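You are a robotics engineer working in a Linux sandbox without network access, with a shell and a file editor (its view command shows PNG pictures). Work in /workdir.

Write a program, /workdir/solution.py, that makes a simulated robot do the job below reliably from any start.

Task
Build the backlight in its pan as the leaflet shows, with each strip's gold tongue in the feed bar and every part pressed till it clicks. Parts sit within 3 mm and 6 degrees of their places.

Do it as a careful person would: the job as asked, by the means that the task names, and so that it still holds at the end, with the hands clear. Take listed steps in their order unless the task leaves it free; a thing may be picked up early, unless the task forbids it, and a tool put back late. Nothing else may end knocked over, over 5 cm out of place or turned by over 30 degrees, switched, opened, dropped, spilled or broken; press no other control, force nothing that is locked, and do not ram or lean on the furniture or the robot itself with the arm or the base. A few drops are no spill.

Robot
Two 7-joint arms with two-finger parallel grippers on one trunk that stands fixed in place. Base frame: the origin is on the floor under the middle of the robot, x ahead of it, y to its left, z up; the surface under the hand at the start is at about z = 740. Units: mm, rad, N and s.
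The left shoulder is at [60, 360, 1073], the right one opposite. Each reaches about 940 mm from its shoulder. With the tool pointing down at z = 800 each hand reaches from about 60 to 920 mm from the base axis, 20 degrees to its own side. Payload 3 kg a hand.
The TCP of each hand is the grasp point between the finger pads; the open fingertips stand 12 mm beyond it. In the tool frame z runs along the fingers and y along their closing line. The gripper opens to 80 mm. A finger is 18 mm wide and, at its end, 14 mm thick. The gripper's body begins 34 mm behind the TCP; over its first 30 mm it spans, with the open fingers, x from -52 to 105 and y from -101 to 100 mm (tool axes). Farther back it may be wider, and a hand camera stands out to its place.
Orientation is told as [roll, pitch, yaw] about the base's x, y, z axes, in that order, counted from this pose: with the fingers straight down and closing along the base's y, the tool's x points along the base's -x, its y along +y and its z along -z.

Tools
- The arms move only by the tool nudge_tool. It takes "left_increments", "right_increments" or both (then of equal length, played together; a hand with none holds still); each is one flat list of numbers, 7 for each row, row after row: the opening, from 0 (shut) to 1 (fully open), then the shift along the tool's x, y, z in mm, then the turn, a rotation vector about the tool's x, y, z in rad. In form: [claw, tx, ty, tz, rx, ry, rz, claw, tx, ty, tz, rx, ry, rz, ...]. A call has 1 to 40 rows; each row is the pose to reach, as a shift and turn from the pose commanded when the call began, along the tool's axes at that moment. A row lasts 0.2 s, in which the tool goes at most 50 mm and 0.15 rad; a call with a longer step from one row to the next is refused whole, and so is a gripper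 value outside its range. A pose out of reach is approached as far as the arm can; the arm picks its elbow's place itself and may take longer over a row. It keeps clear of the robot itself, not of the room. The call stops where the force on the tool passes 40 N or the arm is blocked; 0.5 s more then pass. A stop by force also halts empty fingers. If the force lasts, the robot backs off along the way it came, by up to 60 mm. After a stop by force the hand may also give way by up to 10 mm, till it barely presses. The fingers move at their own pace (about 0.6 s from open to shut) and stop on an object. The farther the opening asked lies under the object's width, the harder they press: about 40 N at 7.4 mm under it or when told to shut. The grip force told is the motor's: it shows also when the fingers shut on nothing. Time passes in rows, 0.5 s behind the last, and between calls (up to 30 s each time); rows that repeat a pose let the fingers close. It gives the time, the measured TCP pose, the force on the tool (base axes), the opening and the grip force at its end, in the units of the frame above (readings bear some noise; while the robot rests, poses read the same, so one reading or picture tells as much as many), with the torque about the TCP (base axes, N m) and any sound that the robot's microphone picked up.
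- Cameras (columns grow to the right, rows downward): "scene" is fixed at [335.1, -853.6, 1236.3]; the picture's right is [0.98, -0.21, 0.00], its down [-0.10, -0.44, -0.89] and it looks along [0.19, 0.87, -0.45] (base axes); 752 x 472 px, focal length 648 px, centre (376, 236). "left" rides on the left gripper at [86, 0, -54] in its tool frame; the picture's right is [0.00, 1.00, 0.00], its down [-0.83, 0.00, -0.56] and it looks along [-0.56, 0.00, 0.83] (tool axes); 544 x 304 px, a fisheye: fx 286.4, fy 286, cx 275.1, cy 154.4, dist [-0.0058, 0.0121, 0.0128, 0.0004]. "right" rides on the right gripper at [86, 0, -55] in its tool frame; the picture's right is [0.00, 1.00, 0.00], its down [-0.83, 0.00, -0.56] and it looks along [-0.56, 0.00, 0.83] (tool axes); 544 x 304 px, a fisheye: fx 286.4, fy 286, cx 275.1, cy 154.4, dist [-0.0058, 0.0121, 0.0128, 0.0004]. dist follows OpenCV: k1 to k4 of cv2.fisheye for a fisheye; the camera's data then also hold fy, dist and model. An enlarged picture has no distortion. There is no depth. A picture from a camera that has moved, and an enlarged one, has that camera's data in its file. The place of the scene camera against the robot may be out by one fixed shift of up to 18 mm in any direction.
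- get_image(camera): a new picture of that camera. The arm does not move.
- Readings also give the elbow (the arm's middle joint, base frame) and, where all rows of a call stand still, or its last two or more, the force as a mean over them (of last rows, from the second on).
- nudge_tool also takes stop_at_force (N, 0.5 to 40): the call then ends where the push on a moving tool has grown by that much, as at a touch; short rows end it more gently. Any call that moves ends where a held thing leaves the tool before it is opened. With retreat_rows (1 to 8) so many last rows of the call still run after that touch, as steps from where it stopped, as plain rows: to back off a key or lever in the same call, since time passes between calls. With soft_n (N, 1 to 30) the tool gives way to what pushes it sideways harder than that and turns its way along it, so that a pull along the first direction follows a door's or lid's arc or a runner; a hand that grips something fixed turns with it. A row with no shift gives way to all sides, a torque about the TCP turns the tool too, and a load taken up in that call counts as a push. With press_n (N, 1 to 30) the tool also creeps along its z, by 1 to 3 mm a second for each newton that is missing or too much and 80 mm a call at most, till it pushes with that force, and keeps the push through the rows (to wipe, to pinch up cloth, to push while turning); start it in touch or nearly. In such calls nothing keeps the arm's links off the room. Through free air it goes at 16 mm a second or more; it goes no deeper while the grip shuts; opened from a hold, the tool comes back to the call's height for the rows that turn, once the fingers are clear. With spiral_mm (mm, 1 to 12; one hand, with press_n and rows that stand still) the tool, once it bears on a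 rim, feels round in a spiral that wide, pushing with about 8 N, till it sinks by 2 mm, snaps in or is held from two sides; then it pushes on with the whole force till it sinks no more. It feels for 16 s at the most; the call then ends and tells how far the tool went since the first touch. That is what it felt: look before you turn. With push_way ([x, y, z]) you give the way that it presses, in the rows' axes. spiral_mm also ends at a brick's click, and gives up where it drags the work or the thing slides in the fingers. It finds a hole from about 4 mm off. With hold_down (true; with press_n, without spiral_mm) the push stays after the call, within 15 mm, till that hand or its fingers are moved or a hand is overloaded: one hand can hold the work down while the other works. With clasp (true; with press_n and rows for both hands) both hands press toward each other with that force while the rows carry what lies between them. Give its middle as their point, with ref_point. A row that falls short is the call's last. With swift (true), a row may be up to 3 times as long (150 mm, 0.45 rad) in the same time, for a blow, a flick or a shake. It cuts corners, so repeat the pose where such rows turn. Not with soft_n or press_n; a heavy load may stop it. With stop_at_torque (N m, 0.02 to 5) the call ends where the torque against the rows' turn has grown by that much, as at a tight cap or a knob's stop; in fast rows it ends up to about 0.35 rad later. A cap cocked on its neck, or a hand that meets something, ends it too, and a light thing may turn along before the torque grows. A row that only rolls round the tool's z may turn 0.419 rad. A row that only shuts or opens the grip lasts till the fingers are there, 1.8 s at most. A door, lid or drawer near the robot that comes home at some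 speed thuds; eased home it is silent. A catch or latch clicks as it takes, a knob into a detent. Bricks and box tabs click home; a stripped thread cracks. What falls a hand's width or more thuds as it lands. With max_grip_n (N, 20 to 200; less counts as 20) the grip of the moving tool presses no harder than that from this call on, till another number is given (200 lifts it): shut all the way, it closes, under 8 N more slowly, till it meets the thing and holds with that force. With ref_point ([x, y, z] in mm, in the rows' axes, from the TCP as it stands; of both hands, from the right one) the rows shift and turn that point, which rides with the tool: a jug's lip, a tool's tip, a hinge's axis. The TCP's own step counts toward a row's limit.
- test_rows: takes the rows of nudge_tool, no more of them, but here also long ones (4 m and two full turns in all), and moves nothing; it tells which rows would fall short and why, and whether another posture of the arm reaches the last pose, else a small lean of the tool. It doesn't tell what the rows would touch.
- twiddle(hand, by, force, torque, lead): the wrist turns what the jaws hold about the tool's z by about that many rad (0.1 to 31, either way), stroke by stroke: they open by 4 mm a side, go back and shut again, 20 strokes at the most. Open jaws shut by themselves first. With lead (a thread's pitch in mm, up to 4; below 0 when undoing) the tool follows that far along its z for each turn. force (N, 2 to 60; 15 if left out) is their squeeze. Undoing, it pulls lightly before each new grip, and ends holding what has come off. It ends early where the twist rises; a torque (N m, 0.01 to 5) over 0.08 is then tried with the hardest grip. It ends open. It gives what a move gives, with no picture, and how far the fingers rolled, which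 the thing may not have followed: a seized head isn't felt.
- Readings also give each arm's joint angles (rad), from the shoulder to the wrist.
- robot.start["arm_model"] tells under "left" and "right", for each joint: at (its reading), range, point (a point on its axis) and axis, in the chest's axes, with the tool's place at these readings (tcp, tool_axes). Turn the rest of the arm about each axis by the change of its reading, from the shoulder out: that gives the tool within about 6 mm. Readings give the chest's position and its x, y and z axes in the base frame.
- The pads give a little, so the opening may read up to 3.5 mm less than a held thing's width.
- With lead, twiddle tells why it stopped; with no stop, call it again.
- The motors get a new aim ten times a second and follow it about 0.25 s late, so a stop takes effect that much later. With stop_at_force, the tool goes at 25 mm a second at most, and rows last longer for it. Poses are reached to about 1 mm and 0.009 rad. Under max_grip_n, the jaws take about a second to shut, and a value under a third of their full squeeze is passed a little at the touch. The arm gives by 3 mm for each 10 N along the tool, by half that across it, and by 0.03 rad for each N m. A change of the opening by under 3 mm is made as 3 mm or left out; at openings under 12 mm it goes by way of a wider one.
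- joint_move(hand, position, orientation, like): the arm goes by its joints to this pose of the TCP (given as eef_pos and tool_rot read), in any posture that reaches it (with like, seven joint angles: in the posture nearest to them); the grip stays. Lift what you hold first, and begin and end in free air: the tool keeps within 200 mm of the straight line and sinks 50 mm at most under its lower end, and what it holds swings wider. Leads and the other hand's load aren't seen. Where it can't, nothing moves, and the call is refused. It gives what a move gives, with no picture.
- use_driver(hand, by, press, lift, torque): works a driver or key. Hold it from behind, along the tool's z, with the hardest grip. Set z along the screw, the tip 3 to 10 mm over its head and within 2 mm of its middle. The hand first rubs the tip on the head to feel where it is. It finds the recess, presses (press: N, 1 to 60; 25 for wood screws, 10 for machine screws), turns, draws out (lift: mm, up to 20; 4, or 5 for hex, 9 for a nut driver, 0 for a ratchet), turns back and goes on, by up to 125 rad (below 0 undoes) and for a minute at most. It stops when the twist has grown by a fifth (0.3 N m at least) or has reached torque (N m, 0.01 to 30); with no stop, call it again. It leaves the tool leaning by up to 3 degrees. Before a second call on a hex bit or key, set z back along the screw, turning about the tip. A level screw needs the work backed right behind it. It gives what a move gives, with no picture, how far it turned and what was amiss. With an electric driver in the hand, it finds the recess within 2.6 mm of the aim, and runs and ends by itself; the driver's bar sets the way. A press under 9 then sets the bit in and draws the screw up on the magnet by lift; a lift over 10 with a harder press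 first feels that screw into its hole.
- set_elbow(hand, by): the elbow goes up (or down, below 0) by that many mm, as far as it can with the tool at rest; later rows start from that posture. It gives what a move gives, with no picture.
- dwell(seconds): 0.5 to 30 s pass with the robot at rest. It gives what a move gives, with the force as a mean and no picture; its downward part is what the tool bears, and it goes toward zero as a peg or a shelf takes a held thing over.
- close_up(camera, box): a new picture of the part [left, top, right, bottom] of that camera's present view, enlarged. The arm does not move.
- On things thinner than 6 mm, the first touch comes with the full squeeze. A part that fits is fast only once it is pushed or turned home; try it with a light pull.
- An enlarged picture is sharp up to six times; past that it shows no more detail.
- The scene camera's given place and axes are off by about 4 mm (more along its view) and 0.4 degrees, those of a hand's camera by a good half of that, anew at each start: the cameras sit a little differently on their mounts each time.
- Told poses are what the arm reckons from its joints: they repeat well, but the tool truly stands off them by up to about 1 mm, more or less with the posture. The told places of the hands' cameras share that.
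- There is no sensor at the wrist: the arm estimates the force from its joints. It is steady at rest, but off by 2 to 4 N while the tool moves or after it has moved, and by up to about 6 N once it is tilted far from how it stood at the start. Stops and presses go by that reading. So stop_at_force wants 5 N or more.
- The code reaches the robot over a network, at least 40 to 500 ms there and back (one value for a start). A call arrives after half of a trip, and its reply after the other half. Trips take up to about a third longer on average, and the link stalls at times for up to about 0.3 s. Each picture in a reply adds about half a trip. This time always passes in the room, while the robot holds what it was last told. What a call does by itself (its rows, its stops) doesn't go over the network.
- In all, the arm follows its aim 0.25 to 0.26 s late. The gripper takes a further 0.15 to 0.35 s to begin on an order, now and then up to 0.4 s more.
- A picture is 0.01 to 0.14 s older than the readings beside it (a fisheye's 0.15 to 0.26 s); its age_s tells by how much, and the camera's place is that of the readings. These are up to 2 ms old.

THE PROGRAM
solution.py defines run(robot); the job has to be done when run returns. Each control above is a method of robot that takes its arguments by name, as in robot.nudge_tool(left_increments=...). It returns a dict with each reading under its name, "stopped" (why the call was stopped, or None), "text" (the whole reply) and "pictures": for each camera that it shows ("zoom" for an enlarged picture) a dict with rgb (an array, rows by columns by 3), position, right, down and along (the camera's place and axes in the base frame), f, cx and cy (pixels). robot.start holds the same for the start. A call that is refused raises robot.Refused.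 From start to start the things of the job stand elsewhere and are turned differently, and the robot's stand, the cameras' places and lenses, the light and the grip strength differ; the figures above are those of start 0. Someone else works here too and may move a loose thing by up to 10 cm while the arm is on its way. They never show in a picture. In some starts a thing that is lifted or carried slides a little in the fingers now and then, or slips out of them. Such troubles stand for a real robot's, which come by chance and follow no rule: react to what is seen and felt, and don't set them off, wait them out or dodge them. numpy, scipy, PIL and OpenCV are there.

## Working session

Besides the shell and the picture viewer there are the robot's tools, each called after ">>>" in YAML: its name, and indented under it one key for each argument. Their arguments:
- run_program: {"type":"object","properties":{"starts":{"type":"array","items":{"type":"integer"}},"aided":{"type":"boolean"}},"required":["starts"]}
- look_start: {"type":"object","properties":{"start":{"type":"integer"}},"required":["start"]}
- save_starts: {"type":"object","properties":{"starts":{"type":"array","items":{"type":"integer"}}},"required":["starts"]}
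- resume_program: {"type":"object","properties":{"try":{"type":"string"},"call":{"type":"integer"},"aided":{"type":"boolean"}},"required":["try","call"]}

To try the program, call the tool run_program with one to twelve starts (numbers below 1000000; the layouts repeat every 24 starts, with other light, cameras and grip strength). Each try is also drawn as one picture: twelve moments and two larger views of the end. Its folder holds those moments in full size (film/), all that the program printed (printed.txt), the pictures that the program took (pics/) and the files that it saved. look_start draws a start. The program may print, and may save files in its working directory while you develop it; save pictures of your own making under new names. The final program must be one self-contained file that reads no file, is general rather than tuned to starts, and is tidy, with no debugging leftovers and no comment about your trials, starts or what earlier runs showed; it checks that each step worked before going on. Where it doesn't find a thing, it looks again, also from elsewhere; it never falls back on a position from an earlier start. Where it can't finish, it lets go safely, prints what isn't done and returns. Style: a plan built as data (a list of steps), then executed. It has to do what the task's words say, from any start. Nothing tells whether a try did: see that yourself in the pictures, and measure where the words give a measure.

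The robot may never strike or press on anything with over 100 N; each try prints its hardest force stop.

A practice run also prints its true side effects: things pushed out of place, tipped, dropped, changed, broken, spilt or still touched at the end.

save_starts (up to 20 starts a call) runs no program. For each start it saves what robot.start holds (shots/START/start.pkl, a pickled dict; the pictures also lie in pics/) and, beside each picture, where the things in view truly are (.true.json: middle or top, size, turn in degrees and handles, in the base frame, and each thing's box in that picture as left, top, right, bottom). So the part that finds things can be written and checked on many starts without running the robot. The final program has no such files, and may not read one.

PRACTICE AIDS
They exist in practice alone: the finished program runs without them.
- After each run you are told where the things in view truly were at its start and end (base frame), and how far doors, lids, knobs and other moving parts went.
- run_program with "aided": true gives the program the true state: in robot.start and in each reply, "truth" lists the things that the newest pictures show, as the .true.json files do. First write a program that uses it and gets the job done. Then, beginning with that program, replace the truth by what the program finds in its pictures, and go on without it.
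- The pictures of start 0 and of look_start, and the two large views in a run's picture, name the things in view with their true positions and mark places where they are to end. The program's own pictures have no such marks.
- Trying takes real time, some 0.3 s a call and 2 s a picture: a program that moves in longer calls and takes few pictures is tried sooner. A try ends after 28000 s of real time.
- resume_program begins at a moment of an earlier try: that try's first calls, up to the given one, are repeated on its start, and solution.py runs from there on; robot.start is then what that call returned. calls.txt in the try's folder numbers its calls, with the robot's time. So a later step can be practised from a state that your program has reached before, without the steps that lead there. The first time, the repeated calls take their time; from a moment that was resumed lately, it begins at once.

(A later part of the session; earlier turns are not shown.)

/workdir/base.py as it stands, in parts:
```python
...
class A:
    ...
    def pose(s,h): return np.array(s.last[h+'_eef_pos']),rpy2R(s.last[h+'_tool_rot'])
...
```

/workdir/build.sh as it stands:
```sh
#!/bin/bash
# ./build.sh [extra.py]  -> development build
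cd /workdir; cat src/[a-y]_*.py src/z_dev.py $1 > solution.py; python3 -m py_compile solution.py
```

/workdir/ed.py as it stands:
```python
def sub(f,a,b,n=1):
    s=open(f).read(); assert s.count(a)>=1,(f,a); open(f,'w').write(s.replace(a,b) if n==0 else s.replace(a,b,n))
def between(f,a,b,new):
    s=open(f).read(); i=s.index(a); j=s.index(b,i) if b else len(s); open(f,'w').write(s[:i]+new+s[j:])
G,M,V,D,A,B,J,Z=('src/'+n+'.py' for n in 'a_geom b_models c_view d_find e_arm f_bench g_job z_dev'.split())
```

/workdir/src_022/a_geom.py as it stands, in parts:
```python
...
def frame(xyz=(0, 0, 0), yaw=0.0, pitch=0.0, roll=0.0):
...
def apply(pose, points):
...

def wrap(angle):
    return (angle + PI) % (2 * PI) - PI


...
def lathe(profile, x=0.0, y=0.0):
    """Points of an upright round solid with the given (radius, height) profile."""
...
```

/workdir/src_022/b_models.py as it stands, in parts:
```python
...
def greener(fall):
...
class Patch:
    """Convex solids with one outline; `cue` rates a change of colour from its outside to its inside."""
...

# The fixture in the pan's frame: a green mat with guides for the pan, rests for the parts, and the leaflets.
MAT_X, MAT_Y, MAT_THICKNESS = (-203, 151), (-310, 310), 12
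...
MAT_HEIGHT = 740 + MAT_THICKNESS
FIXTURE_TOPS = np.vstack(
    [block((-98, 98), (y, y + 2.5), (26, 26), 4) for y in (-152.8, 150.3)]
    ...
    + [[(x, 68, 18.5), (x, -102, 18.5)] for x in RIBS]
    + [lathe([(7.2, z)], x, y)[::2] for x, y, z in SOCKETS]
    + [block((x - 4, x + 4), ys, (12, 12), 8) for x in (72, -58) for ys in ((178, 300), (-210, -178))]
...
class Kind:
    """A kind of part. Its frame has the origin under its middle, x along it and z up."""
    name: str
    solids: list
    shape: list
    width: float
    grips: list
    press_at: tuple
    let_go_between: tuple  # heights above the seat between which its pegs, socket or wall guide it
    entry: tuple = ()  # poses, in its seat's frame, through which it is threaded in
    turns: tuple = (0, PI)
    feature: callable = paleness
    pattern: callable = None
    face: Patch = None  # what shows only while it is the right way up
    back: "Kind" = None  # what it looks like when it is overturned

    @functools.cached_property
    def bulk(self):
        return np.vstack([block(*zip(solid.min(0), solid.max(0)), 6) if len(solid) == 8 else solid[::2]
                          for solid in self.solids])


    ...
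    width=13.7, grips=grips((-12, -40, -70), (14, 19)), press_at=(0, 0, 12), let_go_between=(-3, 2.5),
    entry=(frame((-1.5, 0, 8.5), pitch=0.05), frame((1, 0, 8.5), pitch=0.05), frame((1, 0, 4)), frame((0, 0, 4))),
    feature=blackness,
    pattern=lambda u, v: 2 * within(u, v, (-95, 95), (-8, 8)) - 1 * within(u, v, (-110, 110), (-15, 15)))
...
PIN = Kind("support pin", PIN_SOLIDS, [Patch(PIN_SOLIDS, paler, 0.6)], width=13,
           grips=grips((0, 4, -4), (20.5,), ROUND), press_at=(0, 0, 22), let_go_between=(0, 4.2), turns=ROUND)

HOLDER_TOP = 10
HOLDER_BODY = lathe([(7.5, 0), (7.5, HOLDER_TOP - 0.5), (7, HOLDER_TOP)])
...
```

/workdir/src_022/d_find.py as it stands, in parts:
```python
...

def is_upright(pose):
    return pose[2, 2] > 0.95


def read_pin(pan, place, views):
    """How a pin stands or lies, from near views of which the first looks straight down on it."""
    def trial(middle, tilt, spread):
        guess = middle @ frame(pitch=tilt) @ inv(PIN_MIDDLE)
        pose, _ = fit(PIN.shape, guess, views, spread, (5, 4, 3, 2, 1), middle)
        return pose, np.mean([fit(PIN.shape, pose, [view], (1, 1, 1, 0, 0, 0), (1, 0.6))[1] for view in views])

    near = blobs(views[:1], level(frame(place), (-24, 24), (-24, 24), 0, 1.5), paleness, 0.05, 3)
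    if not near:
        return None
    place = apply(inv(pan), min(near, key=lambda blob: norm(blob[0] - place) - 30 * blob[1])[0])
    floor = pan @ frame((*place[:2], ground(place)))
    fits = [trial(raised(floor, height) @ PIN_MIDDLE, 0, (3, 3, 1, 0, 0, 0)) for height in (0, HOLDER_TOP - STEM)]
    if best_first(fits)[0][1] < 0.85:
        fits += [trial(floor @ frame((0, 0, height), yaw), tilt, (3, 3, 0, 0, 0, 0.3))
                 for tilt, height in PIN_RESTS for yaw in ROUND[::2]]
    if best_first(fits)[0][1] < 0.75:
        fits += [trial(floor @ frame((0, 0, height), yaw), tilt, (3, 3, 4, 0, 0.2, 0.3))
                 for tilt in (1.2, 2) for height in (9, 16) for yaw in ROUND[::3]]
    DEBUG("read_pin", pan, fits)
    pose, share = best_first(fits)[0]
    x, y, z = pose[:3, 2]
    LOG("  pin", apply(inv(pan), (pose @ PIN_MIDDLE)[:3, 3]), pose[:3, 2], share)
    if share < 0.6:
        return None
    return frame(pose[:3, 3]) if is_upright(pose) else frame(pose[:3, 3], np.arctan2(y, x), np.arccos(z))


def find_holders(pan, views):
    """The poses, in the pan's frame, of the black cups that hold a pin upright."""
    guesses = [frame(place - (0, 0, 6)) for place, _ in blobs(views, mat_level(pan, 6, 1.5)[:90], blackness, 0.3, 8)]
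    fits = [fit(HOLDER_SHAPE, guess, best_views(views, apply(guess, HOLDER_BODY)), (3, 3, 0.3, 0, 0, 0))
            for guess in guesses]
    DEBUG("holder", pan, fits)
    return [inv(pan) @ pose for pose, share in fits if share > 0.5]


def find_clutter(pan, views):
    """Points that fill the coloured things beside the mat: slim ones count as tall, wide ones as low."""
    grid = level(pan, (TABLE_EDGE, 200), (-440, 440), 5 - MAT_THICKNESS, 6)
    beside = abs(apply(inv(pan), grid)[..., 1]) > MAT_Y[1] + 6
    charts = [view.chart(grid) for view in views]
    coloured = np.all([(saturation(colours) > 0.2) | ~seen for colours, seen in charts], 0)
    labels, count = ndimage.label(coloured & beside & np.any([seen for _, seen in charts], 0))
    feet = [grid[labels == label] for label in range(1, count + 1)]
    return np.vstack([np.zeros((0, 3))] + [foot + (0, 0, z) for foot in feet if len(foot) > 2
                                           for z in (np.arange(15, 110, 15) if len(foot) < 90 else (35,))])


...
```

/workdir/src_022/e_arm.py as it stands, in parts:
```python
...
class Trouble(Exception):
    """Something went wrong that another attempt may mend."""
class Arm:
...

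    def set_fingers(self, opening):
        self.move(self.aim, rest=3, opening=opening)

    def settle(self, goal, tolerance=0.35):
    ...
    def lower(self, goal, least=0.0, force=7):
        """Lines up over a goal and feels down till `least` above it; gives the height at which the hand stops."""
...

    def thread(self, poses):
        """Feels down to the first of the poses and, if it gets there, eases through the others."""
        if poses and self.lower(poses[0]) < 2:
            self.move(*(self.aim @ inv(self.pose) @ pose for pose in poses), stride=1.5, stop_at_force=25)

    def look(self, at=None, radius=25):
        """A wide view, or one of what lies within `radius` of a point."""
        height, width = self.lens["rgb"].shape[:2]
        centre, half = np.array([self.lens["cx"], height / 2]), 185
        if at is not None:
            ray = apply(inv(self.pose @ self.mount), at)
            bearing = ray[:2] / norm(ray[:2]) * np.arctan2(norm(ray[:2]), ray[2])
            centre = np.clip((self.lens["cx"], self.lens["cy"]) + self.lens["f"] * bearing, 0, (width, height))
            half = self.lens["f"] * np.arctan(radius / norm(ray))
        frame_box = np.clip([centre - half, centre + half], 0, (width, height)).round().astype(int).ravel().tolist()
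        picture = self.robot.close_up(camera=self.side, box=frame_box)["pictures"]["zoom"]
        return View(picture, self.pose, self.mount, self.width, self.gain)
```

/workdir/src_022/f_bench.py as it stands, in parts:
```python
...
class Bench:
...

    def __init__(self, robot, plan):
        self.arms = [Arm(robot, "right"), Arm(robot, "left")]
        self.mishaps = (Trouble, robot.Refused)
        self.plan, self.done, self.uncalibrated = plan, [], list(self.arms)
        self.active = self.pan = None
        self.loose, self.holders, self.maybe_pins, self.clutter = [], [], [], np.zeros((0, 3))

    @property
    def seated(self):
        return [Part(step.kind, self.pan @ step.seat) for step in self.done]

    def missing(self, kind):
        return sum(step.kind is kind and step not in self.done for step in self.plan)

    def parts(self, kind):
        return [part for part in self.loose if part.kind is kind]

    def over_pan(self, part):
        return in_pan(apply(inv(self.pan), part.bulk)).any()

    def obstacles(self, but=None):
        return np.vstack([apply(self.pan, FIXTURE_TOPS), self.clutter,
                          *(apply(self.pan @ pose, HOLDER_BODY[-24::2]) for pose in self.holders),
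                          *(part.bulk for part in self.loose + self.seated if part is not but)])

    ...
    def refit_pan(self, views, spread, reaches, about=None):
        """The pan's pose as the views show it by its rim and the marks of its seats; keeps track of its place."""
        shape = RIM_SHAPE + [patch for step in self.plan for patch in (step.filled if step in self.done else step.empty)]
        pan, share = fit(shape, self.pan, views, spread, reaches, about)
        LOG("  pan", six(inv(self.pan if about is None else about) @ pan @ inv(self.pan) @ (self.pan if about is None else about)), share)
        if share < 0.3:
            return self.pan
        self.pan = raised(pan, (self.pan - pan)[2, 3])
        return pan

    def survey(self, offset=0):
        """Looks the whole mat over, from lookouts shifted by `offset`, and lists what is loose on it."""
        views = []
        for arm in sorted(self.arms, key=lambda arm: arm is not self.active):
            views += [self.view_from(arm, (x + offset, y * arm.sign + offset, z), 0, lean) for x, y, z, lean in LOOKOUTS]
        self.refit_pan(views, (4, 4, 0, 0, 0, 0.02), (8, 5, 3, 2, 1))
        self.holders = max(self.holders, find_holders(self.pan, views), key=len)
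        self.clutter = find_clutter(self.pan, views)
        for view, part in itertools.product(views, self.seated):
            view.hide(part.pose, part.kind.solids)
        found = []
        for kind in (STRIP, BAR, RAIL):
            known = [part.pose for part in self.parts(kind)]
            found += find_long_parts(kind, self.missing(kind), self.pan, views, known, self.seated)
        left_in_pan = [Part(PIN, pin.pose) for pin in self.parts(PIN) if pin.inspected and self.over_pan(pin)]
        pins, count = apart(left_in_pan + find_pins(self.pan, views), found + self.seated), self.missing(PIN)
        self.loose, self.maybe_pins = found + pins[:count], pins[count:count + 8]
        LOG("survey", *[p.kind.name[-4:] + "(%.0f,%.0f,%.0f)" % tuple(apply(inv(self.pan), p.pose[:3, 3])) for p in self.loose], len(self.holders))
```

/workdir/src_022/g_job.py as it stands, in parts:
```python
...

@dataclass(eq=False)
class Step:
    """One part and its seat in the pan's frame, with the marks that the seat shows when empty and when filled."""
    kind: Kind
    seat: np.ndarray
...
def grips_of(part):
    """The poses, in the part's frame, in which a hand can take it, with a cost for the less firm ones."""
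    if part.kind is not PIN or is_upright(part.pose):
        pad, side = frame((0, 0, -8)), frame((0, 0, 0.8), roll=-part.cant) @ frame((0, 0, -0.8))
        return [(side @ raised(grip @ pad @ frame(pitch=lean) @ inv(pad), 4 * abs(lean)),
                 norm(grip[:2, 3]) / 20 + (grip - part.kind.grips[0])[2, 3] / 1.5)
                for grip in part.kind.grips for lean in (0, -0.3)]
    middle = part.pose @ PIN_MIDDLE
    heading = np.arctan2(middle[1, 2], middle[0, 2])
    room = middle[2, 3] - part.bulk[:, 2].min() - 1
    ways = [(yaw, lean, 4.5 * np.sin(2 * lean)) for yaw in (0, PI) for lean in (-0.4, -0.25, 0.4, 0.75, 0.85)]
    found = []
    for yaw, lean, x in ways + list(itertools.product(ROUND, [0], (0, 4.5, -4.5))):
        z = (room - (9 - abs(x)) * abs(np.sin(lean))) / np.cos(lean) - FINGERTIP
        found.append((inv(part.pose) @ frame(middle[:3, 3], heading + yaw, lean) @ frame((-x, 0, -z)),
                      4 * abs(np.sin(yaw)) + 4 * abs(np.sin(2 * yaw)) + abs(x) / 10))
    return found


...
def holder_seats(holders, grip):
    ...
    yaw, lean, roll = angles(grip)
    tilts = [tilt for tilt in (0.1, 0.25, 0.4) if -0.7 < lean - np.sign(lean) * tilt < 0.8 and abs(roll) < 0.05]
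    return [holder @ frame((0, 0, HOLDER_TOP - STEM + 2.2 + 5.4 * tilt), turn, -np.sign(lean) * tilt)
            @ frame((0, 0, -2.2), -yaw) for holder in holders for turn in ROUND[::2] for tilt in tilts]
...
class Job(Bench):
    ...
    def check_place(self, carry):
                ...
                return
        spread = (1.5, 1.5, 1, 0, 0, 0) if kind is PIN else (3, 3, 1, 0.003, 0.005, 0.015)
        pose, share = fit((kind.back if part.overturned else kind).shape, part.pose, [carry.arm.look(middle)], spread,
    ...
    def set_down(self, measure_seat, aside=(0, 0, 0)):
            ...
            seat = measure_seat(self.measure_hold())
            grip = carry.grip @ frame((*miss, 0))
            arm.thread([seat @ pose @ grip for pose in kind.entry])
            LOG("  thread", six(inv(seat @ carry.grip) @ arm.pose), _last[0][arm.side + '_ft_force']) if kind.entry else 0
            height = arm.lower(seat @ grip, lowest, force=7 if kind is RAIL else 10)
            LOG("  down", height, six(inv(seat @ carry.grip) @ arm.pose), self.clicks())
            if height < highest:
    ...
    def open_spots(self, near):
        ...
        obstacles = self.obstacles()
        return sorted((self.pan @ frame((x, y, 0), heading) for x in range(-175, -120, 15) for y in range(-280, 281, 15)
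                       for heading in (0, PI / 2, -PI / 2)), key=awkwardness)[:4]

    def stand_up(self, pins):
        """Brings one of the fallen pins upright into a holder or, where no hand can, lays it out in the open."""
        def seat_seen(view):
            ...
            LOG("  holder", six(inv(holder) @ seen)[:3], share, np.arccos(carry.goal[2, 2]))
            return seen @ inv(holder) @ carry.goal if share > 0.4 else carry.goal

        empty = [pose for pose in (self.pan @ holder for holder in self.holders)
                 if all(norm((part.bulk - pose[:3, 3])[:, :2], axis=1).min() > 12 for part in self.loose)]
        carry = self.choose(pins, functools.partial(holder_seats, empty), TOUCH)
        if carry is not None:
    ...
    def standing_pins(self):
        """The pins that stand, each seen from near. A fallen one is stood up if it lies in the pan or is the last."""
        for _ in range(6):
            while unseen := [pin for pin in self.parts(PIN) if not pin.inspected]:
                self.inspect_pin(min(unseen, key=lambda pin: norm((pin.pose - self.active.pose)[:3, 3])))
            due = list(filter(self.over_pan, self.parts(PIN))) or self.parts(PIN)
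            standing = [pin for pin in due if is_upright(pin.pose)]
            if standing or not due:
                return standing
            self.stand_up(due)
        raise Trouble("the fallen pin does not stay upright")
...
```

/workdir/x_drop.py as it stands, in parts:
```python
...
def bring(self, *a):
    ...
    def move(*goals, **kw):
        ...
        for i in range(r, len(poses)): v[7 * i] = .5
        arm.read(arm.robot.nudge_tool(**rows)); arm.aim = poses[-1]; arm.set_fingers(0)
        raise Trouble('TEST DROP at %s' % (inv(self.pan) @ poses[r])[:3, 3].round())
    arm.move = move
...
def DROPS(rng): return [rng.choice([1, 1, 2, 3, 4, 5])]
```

```bash
cd /workdir; python3 - <<'E'
from ed import *
# A: no threading
sub(M,"    entry: tuple = ()  # poses, in its seat's frame, through which it is threaded in\n","")
sub(M,"    entry=(frame((-1.5, 0, 8.5), pitch=0.05), frame((1, 0, 8.5), pitch=0.05), frame((1, 0, 4)), frame((0, 0, 4))),\n","")
between(A,"    def thread(self, poses):","    def look(self","")
between(J,"            grip = carry.grip @ frame((*miss, 0))\n",'            LOG("  down"',
"            height = arm.lower(seat @ carry.grip @ frame((*miss, 0)), lowest, force=7 if kind is RAIL else 10)\n")
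# B: gentle grip on fallen pins
sub(A,'''    def set_fingers(self, opening):
        self.move(self.aim, rest=3, opening=opening)
''','''    def set_fingers(self, opening, gently=False):
        self.move(self.aim, rest=3, opening=opening, max_grip_n=20 if gently else 200)
''')
sub(J,"        arm.set_fingers(0)\n        LOG(\"  gripped\"","        arm.set_fingers(0, gently=part.fallen)\n        LOG(\"  gripped\"")
sub(M,'''    @property
    def cant(self):''','''    @property
    def fallen(self):
        return self.kind is PIN and not is_upright(self.pose)

    @property
    def cant(self):''')
sub(D,'''def is_upright(pose):
    return pose[2, 2] > 0.95


''','')
sub(G,"def wrap(angle):",'''def is_upright(pose):
    return pose[2, 2] > 0.95


def wrap(angle):''')
sub(J,"    if part.kind is not PIN or is_upright(part.pose):","    if not part.fallen:")
sub(J,"[pin for pin in due if is_upright(pin.pose)]","[pin for pin in due if not pin.fallen]")
# C
sub(M,"(20.5,), ROUND), press_at=(0, 0, 22), let_go_between=(0, 4.2)","(21.3,), ROUND), press_at=(0, 0, 22), let_go_between=(0, 2.6)")
sub(J,"spread = (1.5, 1.5, 1, 0, 0, 0) if kind is PIN","spread = (1.5, 1.5, 0.6, 0, 0, 0) if kind is PIN")
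# D
sub(J,'''    ways = [(yaw, lean, 4.5 * np.sin(2 * lean)) for yaw in (0, PI) for lean in (-0.4, -0.25, 0.4, 0.75, 0.85)]
    found = []
    for yaw, lean, x in ways + list(itertools.product(ROUND, [0], (0, 4.5, -4.5))):
''','''    ways = [(yaw, lean, 4.5 * np.sin(2 * lean)) for yaw in (0, PI) for lean in (-0.4, -0.25, 0.4, 0.75, 0.85)]
    ways += [*itertools.product(ROUND, [0], (0, 4.5, -4.5)), *itertools.product((0, PI), [0], (8.5, -8.5))]
    found = []
    for yaw, lean, x in ways:
''')
sub(J,"+ abs(x) / 10))","+ (x / 5.5) ** 4))")
sub(J,"for x in range(-175, -120, 15)","for x in (-160, -145, -130)")
# holders belong to the fixture
sub(M,"# The fixture in the pan's frame: a green mat with guides for the pan, rests for the parts, and the leaflets.",
 "# The fixture in the pan's frame: a green mat with guides for the pan, rests for the long parts, cups that hold a pin\n# upright, and the leaflets.")
sub(M,"FIXTURE_TOPS = np.vstack(","HOLDERS = np.array([(-166, -35 - 46 * k, 10) for k in range(5)], float)\nFIXTURE_TOPS = np.vstack(")
sub(M,"    + [lathe([(7.2, z)], x, y)[::2] for x, y, z in SOCKETS]","    + [lathe([(7.3, z)], x, y)[::2] for x, y, z in (*SOCKETS, *HOLDERS)]")
between(M,"HOLDER_TOP = 10","\n\n@dataclass(eq=False)\nclass Part",'''HOLDER_SHAPE = [Patch([lathe([(7.5, -10), (7.5, -0.5), (7, 0)])], lambda fall: -greener(fall)),
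                Patch([lathe([(3.9, 0)])], darker, 0.6)]
''')
between(D,"def find_holders(","def find_clutter(","")
sub(B,"self.loose, self.holders, self.maybe_pins, self.clutter = [], [], [], np.zeros((0, 3))","self.loose, self.maybe_pins, self.clutter = [], [], np.zeros((0, 3))")
sub(B,"                          *(apply(self.pan @ pose, HOLDER_BODY[-24::2]) for pose in self.holders),\n","")
sub(B,"        self.holders = max(self.holders, find_holders(self.pan, views), key=len)\n","")
sub(B,", len(self.holders))",")")
sub(J,"holder @ frame((0, 0, HOLDER_TOP - STEM + 2.2 + 5.4 * tilt), turn,","holder @ frame((0, 0, 2.2 - STEM + 5.4 * tilt), turn,")
sub(D,"for height in (0, HOLDER_TOP - STEM)]","for height in (0, 3)]")
sub(J,"(self.pan @ holder for holder in self.holders)","(self.pan @ frame(top) for top in HOLDERS)")
sub(J,"            return seen @ inv(holder) @ carry.goal if share > 0.4 else carry.goal\n",'''            if share < 0.3:
                raise Trouble("no holder is to be seen under the pin")
            return seen @ inv(holder) @ carry.goal
''')
sub(J,'''    def stand_up(self, pins):
        """Brings one of the fallen pins upright into a holder or, where no hand can, lays it out in the open."""''','''    def stand_up(self, pins, limit):
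        """Brings a fallen pin upright into a holder or, if that costs more than `limit`, lays it out in the open."""''')
sub(J,"functools.partial(holder_seats, empty), TOUCH)","functools.partial(holder_seats, empty), limit)")
sub(J,"        for _ in range(6):\n            while unseen","        for limit in (20, 25, TOUCH, TOUCH, TOUCH, TOUCH):\n            while unseen")
sub(J,"self.stand_up(due)","self.stand_up(due, limit)")
E
grep -n "HOLDER_TOP\|HOLDER_BODY\|holders" src/*.py | cut -c1-140; grep -h " holder " runs/0{18,19,20,22}*/log.txt | awk '{print $(NF-1)}' | sort -n | head -8 | tr '\n' ' '; cat x_drop.py; cat src/c_view.py
```

```text
src/g_job.py:87:def holder_seats(holders, grip):
src/g_job.py:92:            @ frame((0, 0, -2.2), -yaw) for holder in holders for turn in ROUND[::2] for tilt in tilts]
0.0 0.0 0.71 0.8 0.83 0.84 0.87 0.87 
_bring = Job.bring; _k = [0]; _drops = []
def bring(self, *a):
    if not _drops:
        rng = np.random.default_rng(int(abs(self.arms[0].mount[0, 3] * 1000))); _drops.extend([rng, DROPS(rng)])
    _k[0] += 1
    if _k[0] not in _drops[1]: return _bring(self, *a)
    arm = self.carry.arm
    def move(*goals, **kw):
        del arm.move
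        poses = arm.way(goals); r = max(int(_drops[0].uniform(.15, .75) * len(poses)), 1); poses = poses[:r + 3]
        rows = arm.rows(poses); v = rows[arm.side + '_increments']
        for i in range(r, len(poses)): v[7 * i] = .5
        arm.read(arm.robot.nudge_tool(**rows)); arm.aim = poses[-1]; arm.set_fingers(0)
        raise Trouble('TEST DROP at %s' % (inv(self.pan) @ poses[r])[:3, 3].round())
    arm.move = move
    _bring(self, *a)
Job.bring = bring
def DROPS(rng): return [rng.choice([1, 1, 2, 3, 4, 5])]
# ---------------------------------------------------------------- pictures and outline fitting

class View:
    """An enlarged picture of a hand's camera, with the hand's pose at the time."""

    def __init__(self, picture, hand_pose, mount, opening, gain):
        self.rgb = picture["rgb"].astype(np.float32) * np.float32(gain)
        self.f = picture["f"]
        self.centre = np.array([picture["cx"], picture["cy"]]) - 0.5
        self.hand_pose, self.opening = hand_pose, opening
        self.camera = hand_pose @ mount
        self.clear = np.zeros(self.rgb.shape[:2], np.uint8)
        self.clear[3:-3, 3:-3] = 1
        self.hide(hand_pose, [box(*b) for b in gripper_boxes(opening)[:6]])

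    def pixels(self, local):
        """Pixels of points given in the camera's frame."""
        return self.centre + self.f * local[..., :2] / np.maximum(local[..., 2:], 1.0)

    def project(self, points):
        return self.pixels(apply(inv(self.camera), points))

    def hide(self, pose, solids):
        """Marks what these convex solids cover as not to be seen."""
        for solid in solids:
            grown = solid + np.sign(solid - solid.mean(0))
            hull = cv2.convexHull(np.clip(self.project(apply(pose, grown)), -3e4, 3e4).astype(np.int32))
            cv2.fillConvexPoly(self.clear, hull, 0)

    def shows(self, pixels):
        column = np.clip(np.rint(pixels[..., 0]), 0, self.clear.shape[1] - 1).astype(int)
        row = np.clip(np.rint(pixels[..., 1]), 0, self.clear.shape[0] - 1).astype(int)
        return self.clear[row, column] > 0

    def colours(self, pixels):
        return cv2.remap(self.rgb, pixels.astype(np.float32), None, cv2.INTER_LINEAR,
                         borderMode=cv2.BORDER_REPLICATE)

    def chart(self, grid):
        """The colours at a grid of points, and which of the points are in sight."""
        pixels = self.project(grid)
        return self.colours(pixels), self.shows(pixels)


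def outline(view, to_camera, patch):
    """Points on the visible outline of a patch, with their outward normals in the picture."""
    hulls = []
    for solid in patch.solids:
        local = apply(to_camera, solid)
        if local[:, 2].min() < 2:
            continue
        pixels = view.pixels(local)
        order = cv2.convexHull(pixels.astype(np.float32), returnPoints=False)[:, 0]
        order = np.r_[order, order[0]]
        sides = np.diff(pixels[order], axis=0)
        normals = sides[:, ::-1] * (1, -1) / (norm(sides, axis=1, keepdims=True) + 1e-9)
        hulls.append((solid[order], normals, (normals * pixels[order[:-1]]).sum(1)))
    points, outward = [np.zeros((0, 3))], [np.zeros((0, 2))]
    for corners, normals, _ in hulls:
        way = np.r_[0, np.cumsum(norm(np.diff(corners, axis=0), axis=1))]
        at = np.arange(patch.spacing / 2, way[-1], patch.spacing)
        points.append(np.column_stack([np.interp(at, way, c) for c in corners.T]))
        outward.append(normals[np.searchsorted(way, at) - 1])
    points, outward = np.vstack(points), np.vstack(outward)
    pixels = view.pixels(apply(to_camera, points))
    keep = (view.shows(pixels) | patch.on_hand) & (patch.only(points) if patch.only else True)
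    for _, normals, offsets in hulls:
        keep &= ((pixels + 0.3 * outward) @ normals.T - offsets).max(1) > 0
    return points[keep], outward[keep]


class Edges:
    """The edges that a picture has within `reach` mm of the outline of a shape."""

    def __init__(self, view, to_camera, shape, reach):
        lines = [outline(view, to_camera, patch) for patch in shape]
        self.view, self.cuts = view, np.cumsum([len(points) for points, _ in lines])[:-1]
        self.points, self.normals = (np.vstack(column) for column in zip(*lines))
        local = apply(to_camera, self.points)
        scale = view.f / local[:, 2]
        self.noise = np.hypot(0.3, 0.08 * scale)
        self.found, self.weight = view.pixels(local), np.zeros(len(local))
        if not len(local):
            return
        ticks = np.arange(-24, 25)
        step = np.maximum(reach * scale / 20, 0.4)
        colours = view.colours(self.found[:, None] + (step[:, None] * ticks)[..., None] * self.normals[:, None])
        fall = -ndimage.gaussian_filter1d(colours, 1.5, axis=1, order=1)
        contrast = np.vstack([patch.cue(part) for patch, part in zip(shape, np.split(fall, self.cuts))])
        span = np.maximum(reach * scale, 1.6) / step
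        inner = contrast[:, 1:-1]
        peaks = (inner >= contrast[:, :-2]) & (inner > contrast[:, 2:]) & (abs(ticks[1:-1]) <= span[:, None])
        merit = np.where(peaks, inner * (1 - 0.5 * (ticks[1:-1] / span[:, None]) ** 2), 0)
        rows, best = np.arange(len(local)), merit.argmax(1) + 1
        before, peak, after = (contrast[rows, best + k] for k in (-1, 0, 1))
        between = np.clip(0.5 * (after - before) / np.maximum(2 * peak - before - after, 1e-6), -0.5, 0.5)
        self.found = self.found + (step * (ticks[best] + between))[:, None] * self.normals
        strength = peak / (colours[rows, best].mean(1) + 25)
        self.weight = np.clip(strength / 0.012 - 0.5, 0, 1) * (merit.max(1) > 0)

    def misses(self, to_camera):
        """How far the outline lies from the edges, in units of their noise."""
        return ((self.view.pixels(apply(to_camera, self.points)) - self.found) * self.normals).sum(1) / self.noise

    def hits(self, to_camera):
        """For each patch, which points of its outline have an edge on them."""
        return np.split((self.weight > 0.3) & (abs(self.misses(to_camera)) < 3), self.cuts)


SWELL = 0.5  # pixels by which blur and glare make a patch look larger or smaller


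def adjust(sightings, spread, reaches):
    """Finds the small parameters that lay outlines on edges.

    `sightings(x)` lists (view, pose in the camera's frame, shape); `spread` is how large each
    parameter is expected to be. Gives the parameters and the share of the outlines that lies on edges.
    """
    spread = np.array(spread, float)
    x = np.zeros(len(spread))
    for reach in reaches:
        edges = [Edges(*sighting, reach) for sighting in sightings(x * spread)]
        weight = np.hstack([e.weight for e in edges])

        def misses(at):
            return np.hstack([e.misses(s[1]) for e, s in zip(edges, sightings(at * spread))])

        miss = misses(x)
        slope = np.column_stack([(misses(x + 1e-3 * unit) - miss) / 1e-3 for unit in np.eye(len(x))])
        swell = block_diag(*(part[:, None] for e in edges for part in np.split(SWELL / e.noise, e.cuts)))
        slope, start = np.hstack([slope, swell]), np.r_[x, np.zeros(swell.shape[1])]
        change = np.zeros(len(start))
        for tolerance in np.geomspace(max(6 * reach, 2), max(reach, 1.5), 8):
            trust = 0.1 * weight / (1 + ((miss + slope @ change) / tolerance) ** 2) ** 2
            weighted = slope.T * trust
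            change = -np.linalg.solve(weighted @ slope + np.eye(len(start)), weighted @ miss + start)
        x = x + change[:len(x)]
    tally = {}
    for edge, (_, pose, shape) in zip(edges, sightings(x * spread)):
        for patch, hits in zip(shape, edge.hits(pose)):
            tally.setdefault(patch, []).extend(hits)
    return x * spread, np.mean([np.mean(hits) for hits in tally.values() if len(hits) >= 10] or [0])


def fit(shape, pose, views, spread, reaches=(3, 2, 1, 0.6), about=None):
    """Refines the pose of a shape; gives it with the share of its outline that lies on edges.

    `spread` holds the expected shifts and turns, in the frame `about` or else in the shape's own.
    """
    about = pose if about is None else about
    starts, rest = [inv(view.camera) @ about for view in views], inv(about) @ pose
    x, share = adjust(lambda x: [(v, s @ twist(x) @ rest, shape) for v, s in zip(views, starts)], spread, reaches)
    return about @ twist(x) @ rest, share
```

```bash
cd /workdir; python3 - <<'E'
from ed import *
sub(M,"HOLDERS = np.array([(-166, -35 - 46 * k, 10) for k in range(5)], float)","HOLDER_TOP = 10\nHOLDERS = np.array([(-166, -35 - 46 * k, HOLDER_TOP) for k in range(5)], float)")
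sub(M,"(7.5, -10)","(7.5, -HOLDER_TOP)")
sub(D,"for height in (0, 3)]","for height in (0, HOLDER_TOP - STEM)]")
sub('x_drop.py',"def DROPS(rng): return [rng.choice([1, 1, 2, 3, 4, 5])]","def DROPS(rng): return [rng.choice([6, 7, 8]), rng.choice([13, 14, 15])]")
E
./build.sh x_drop.py
```

```text
(no output)
```

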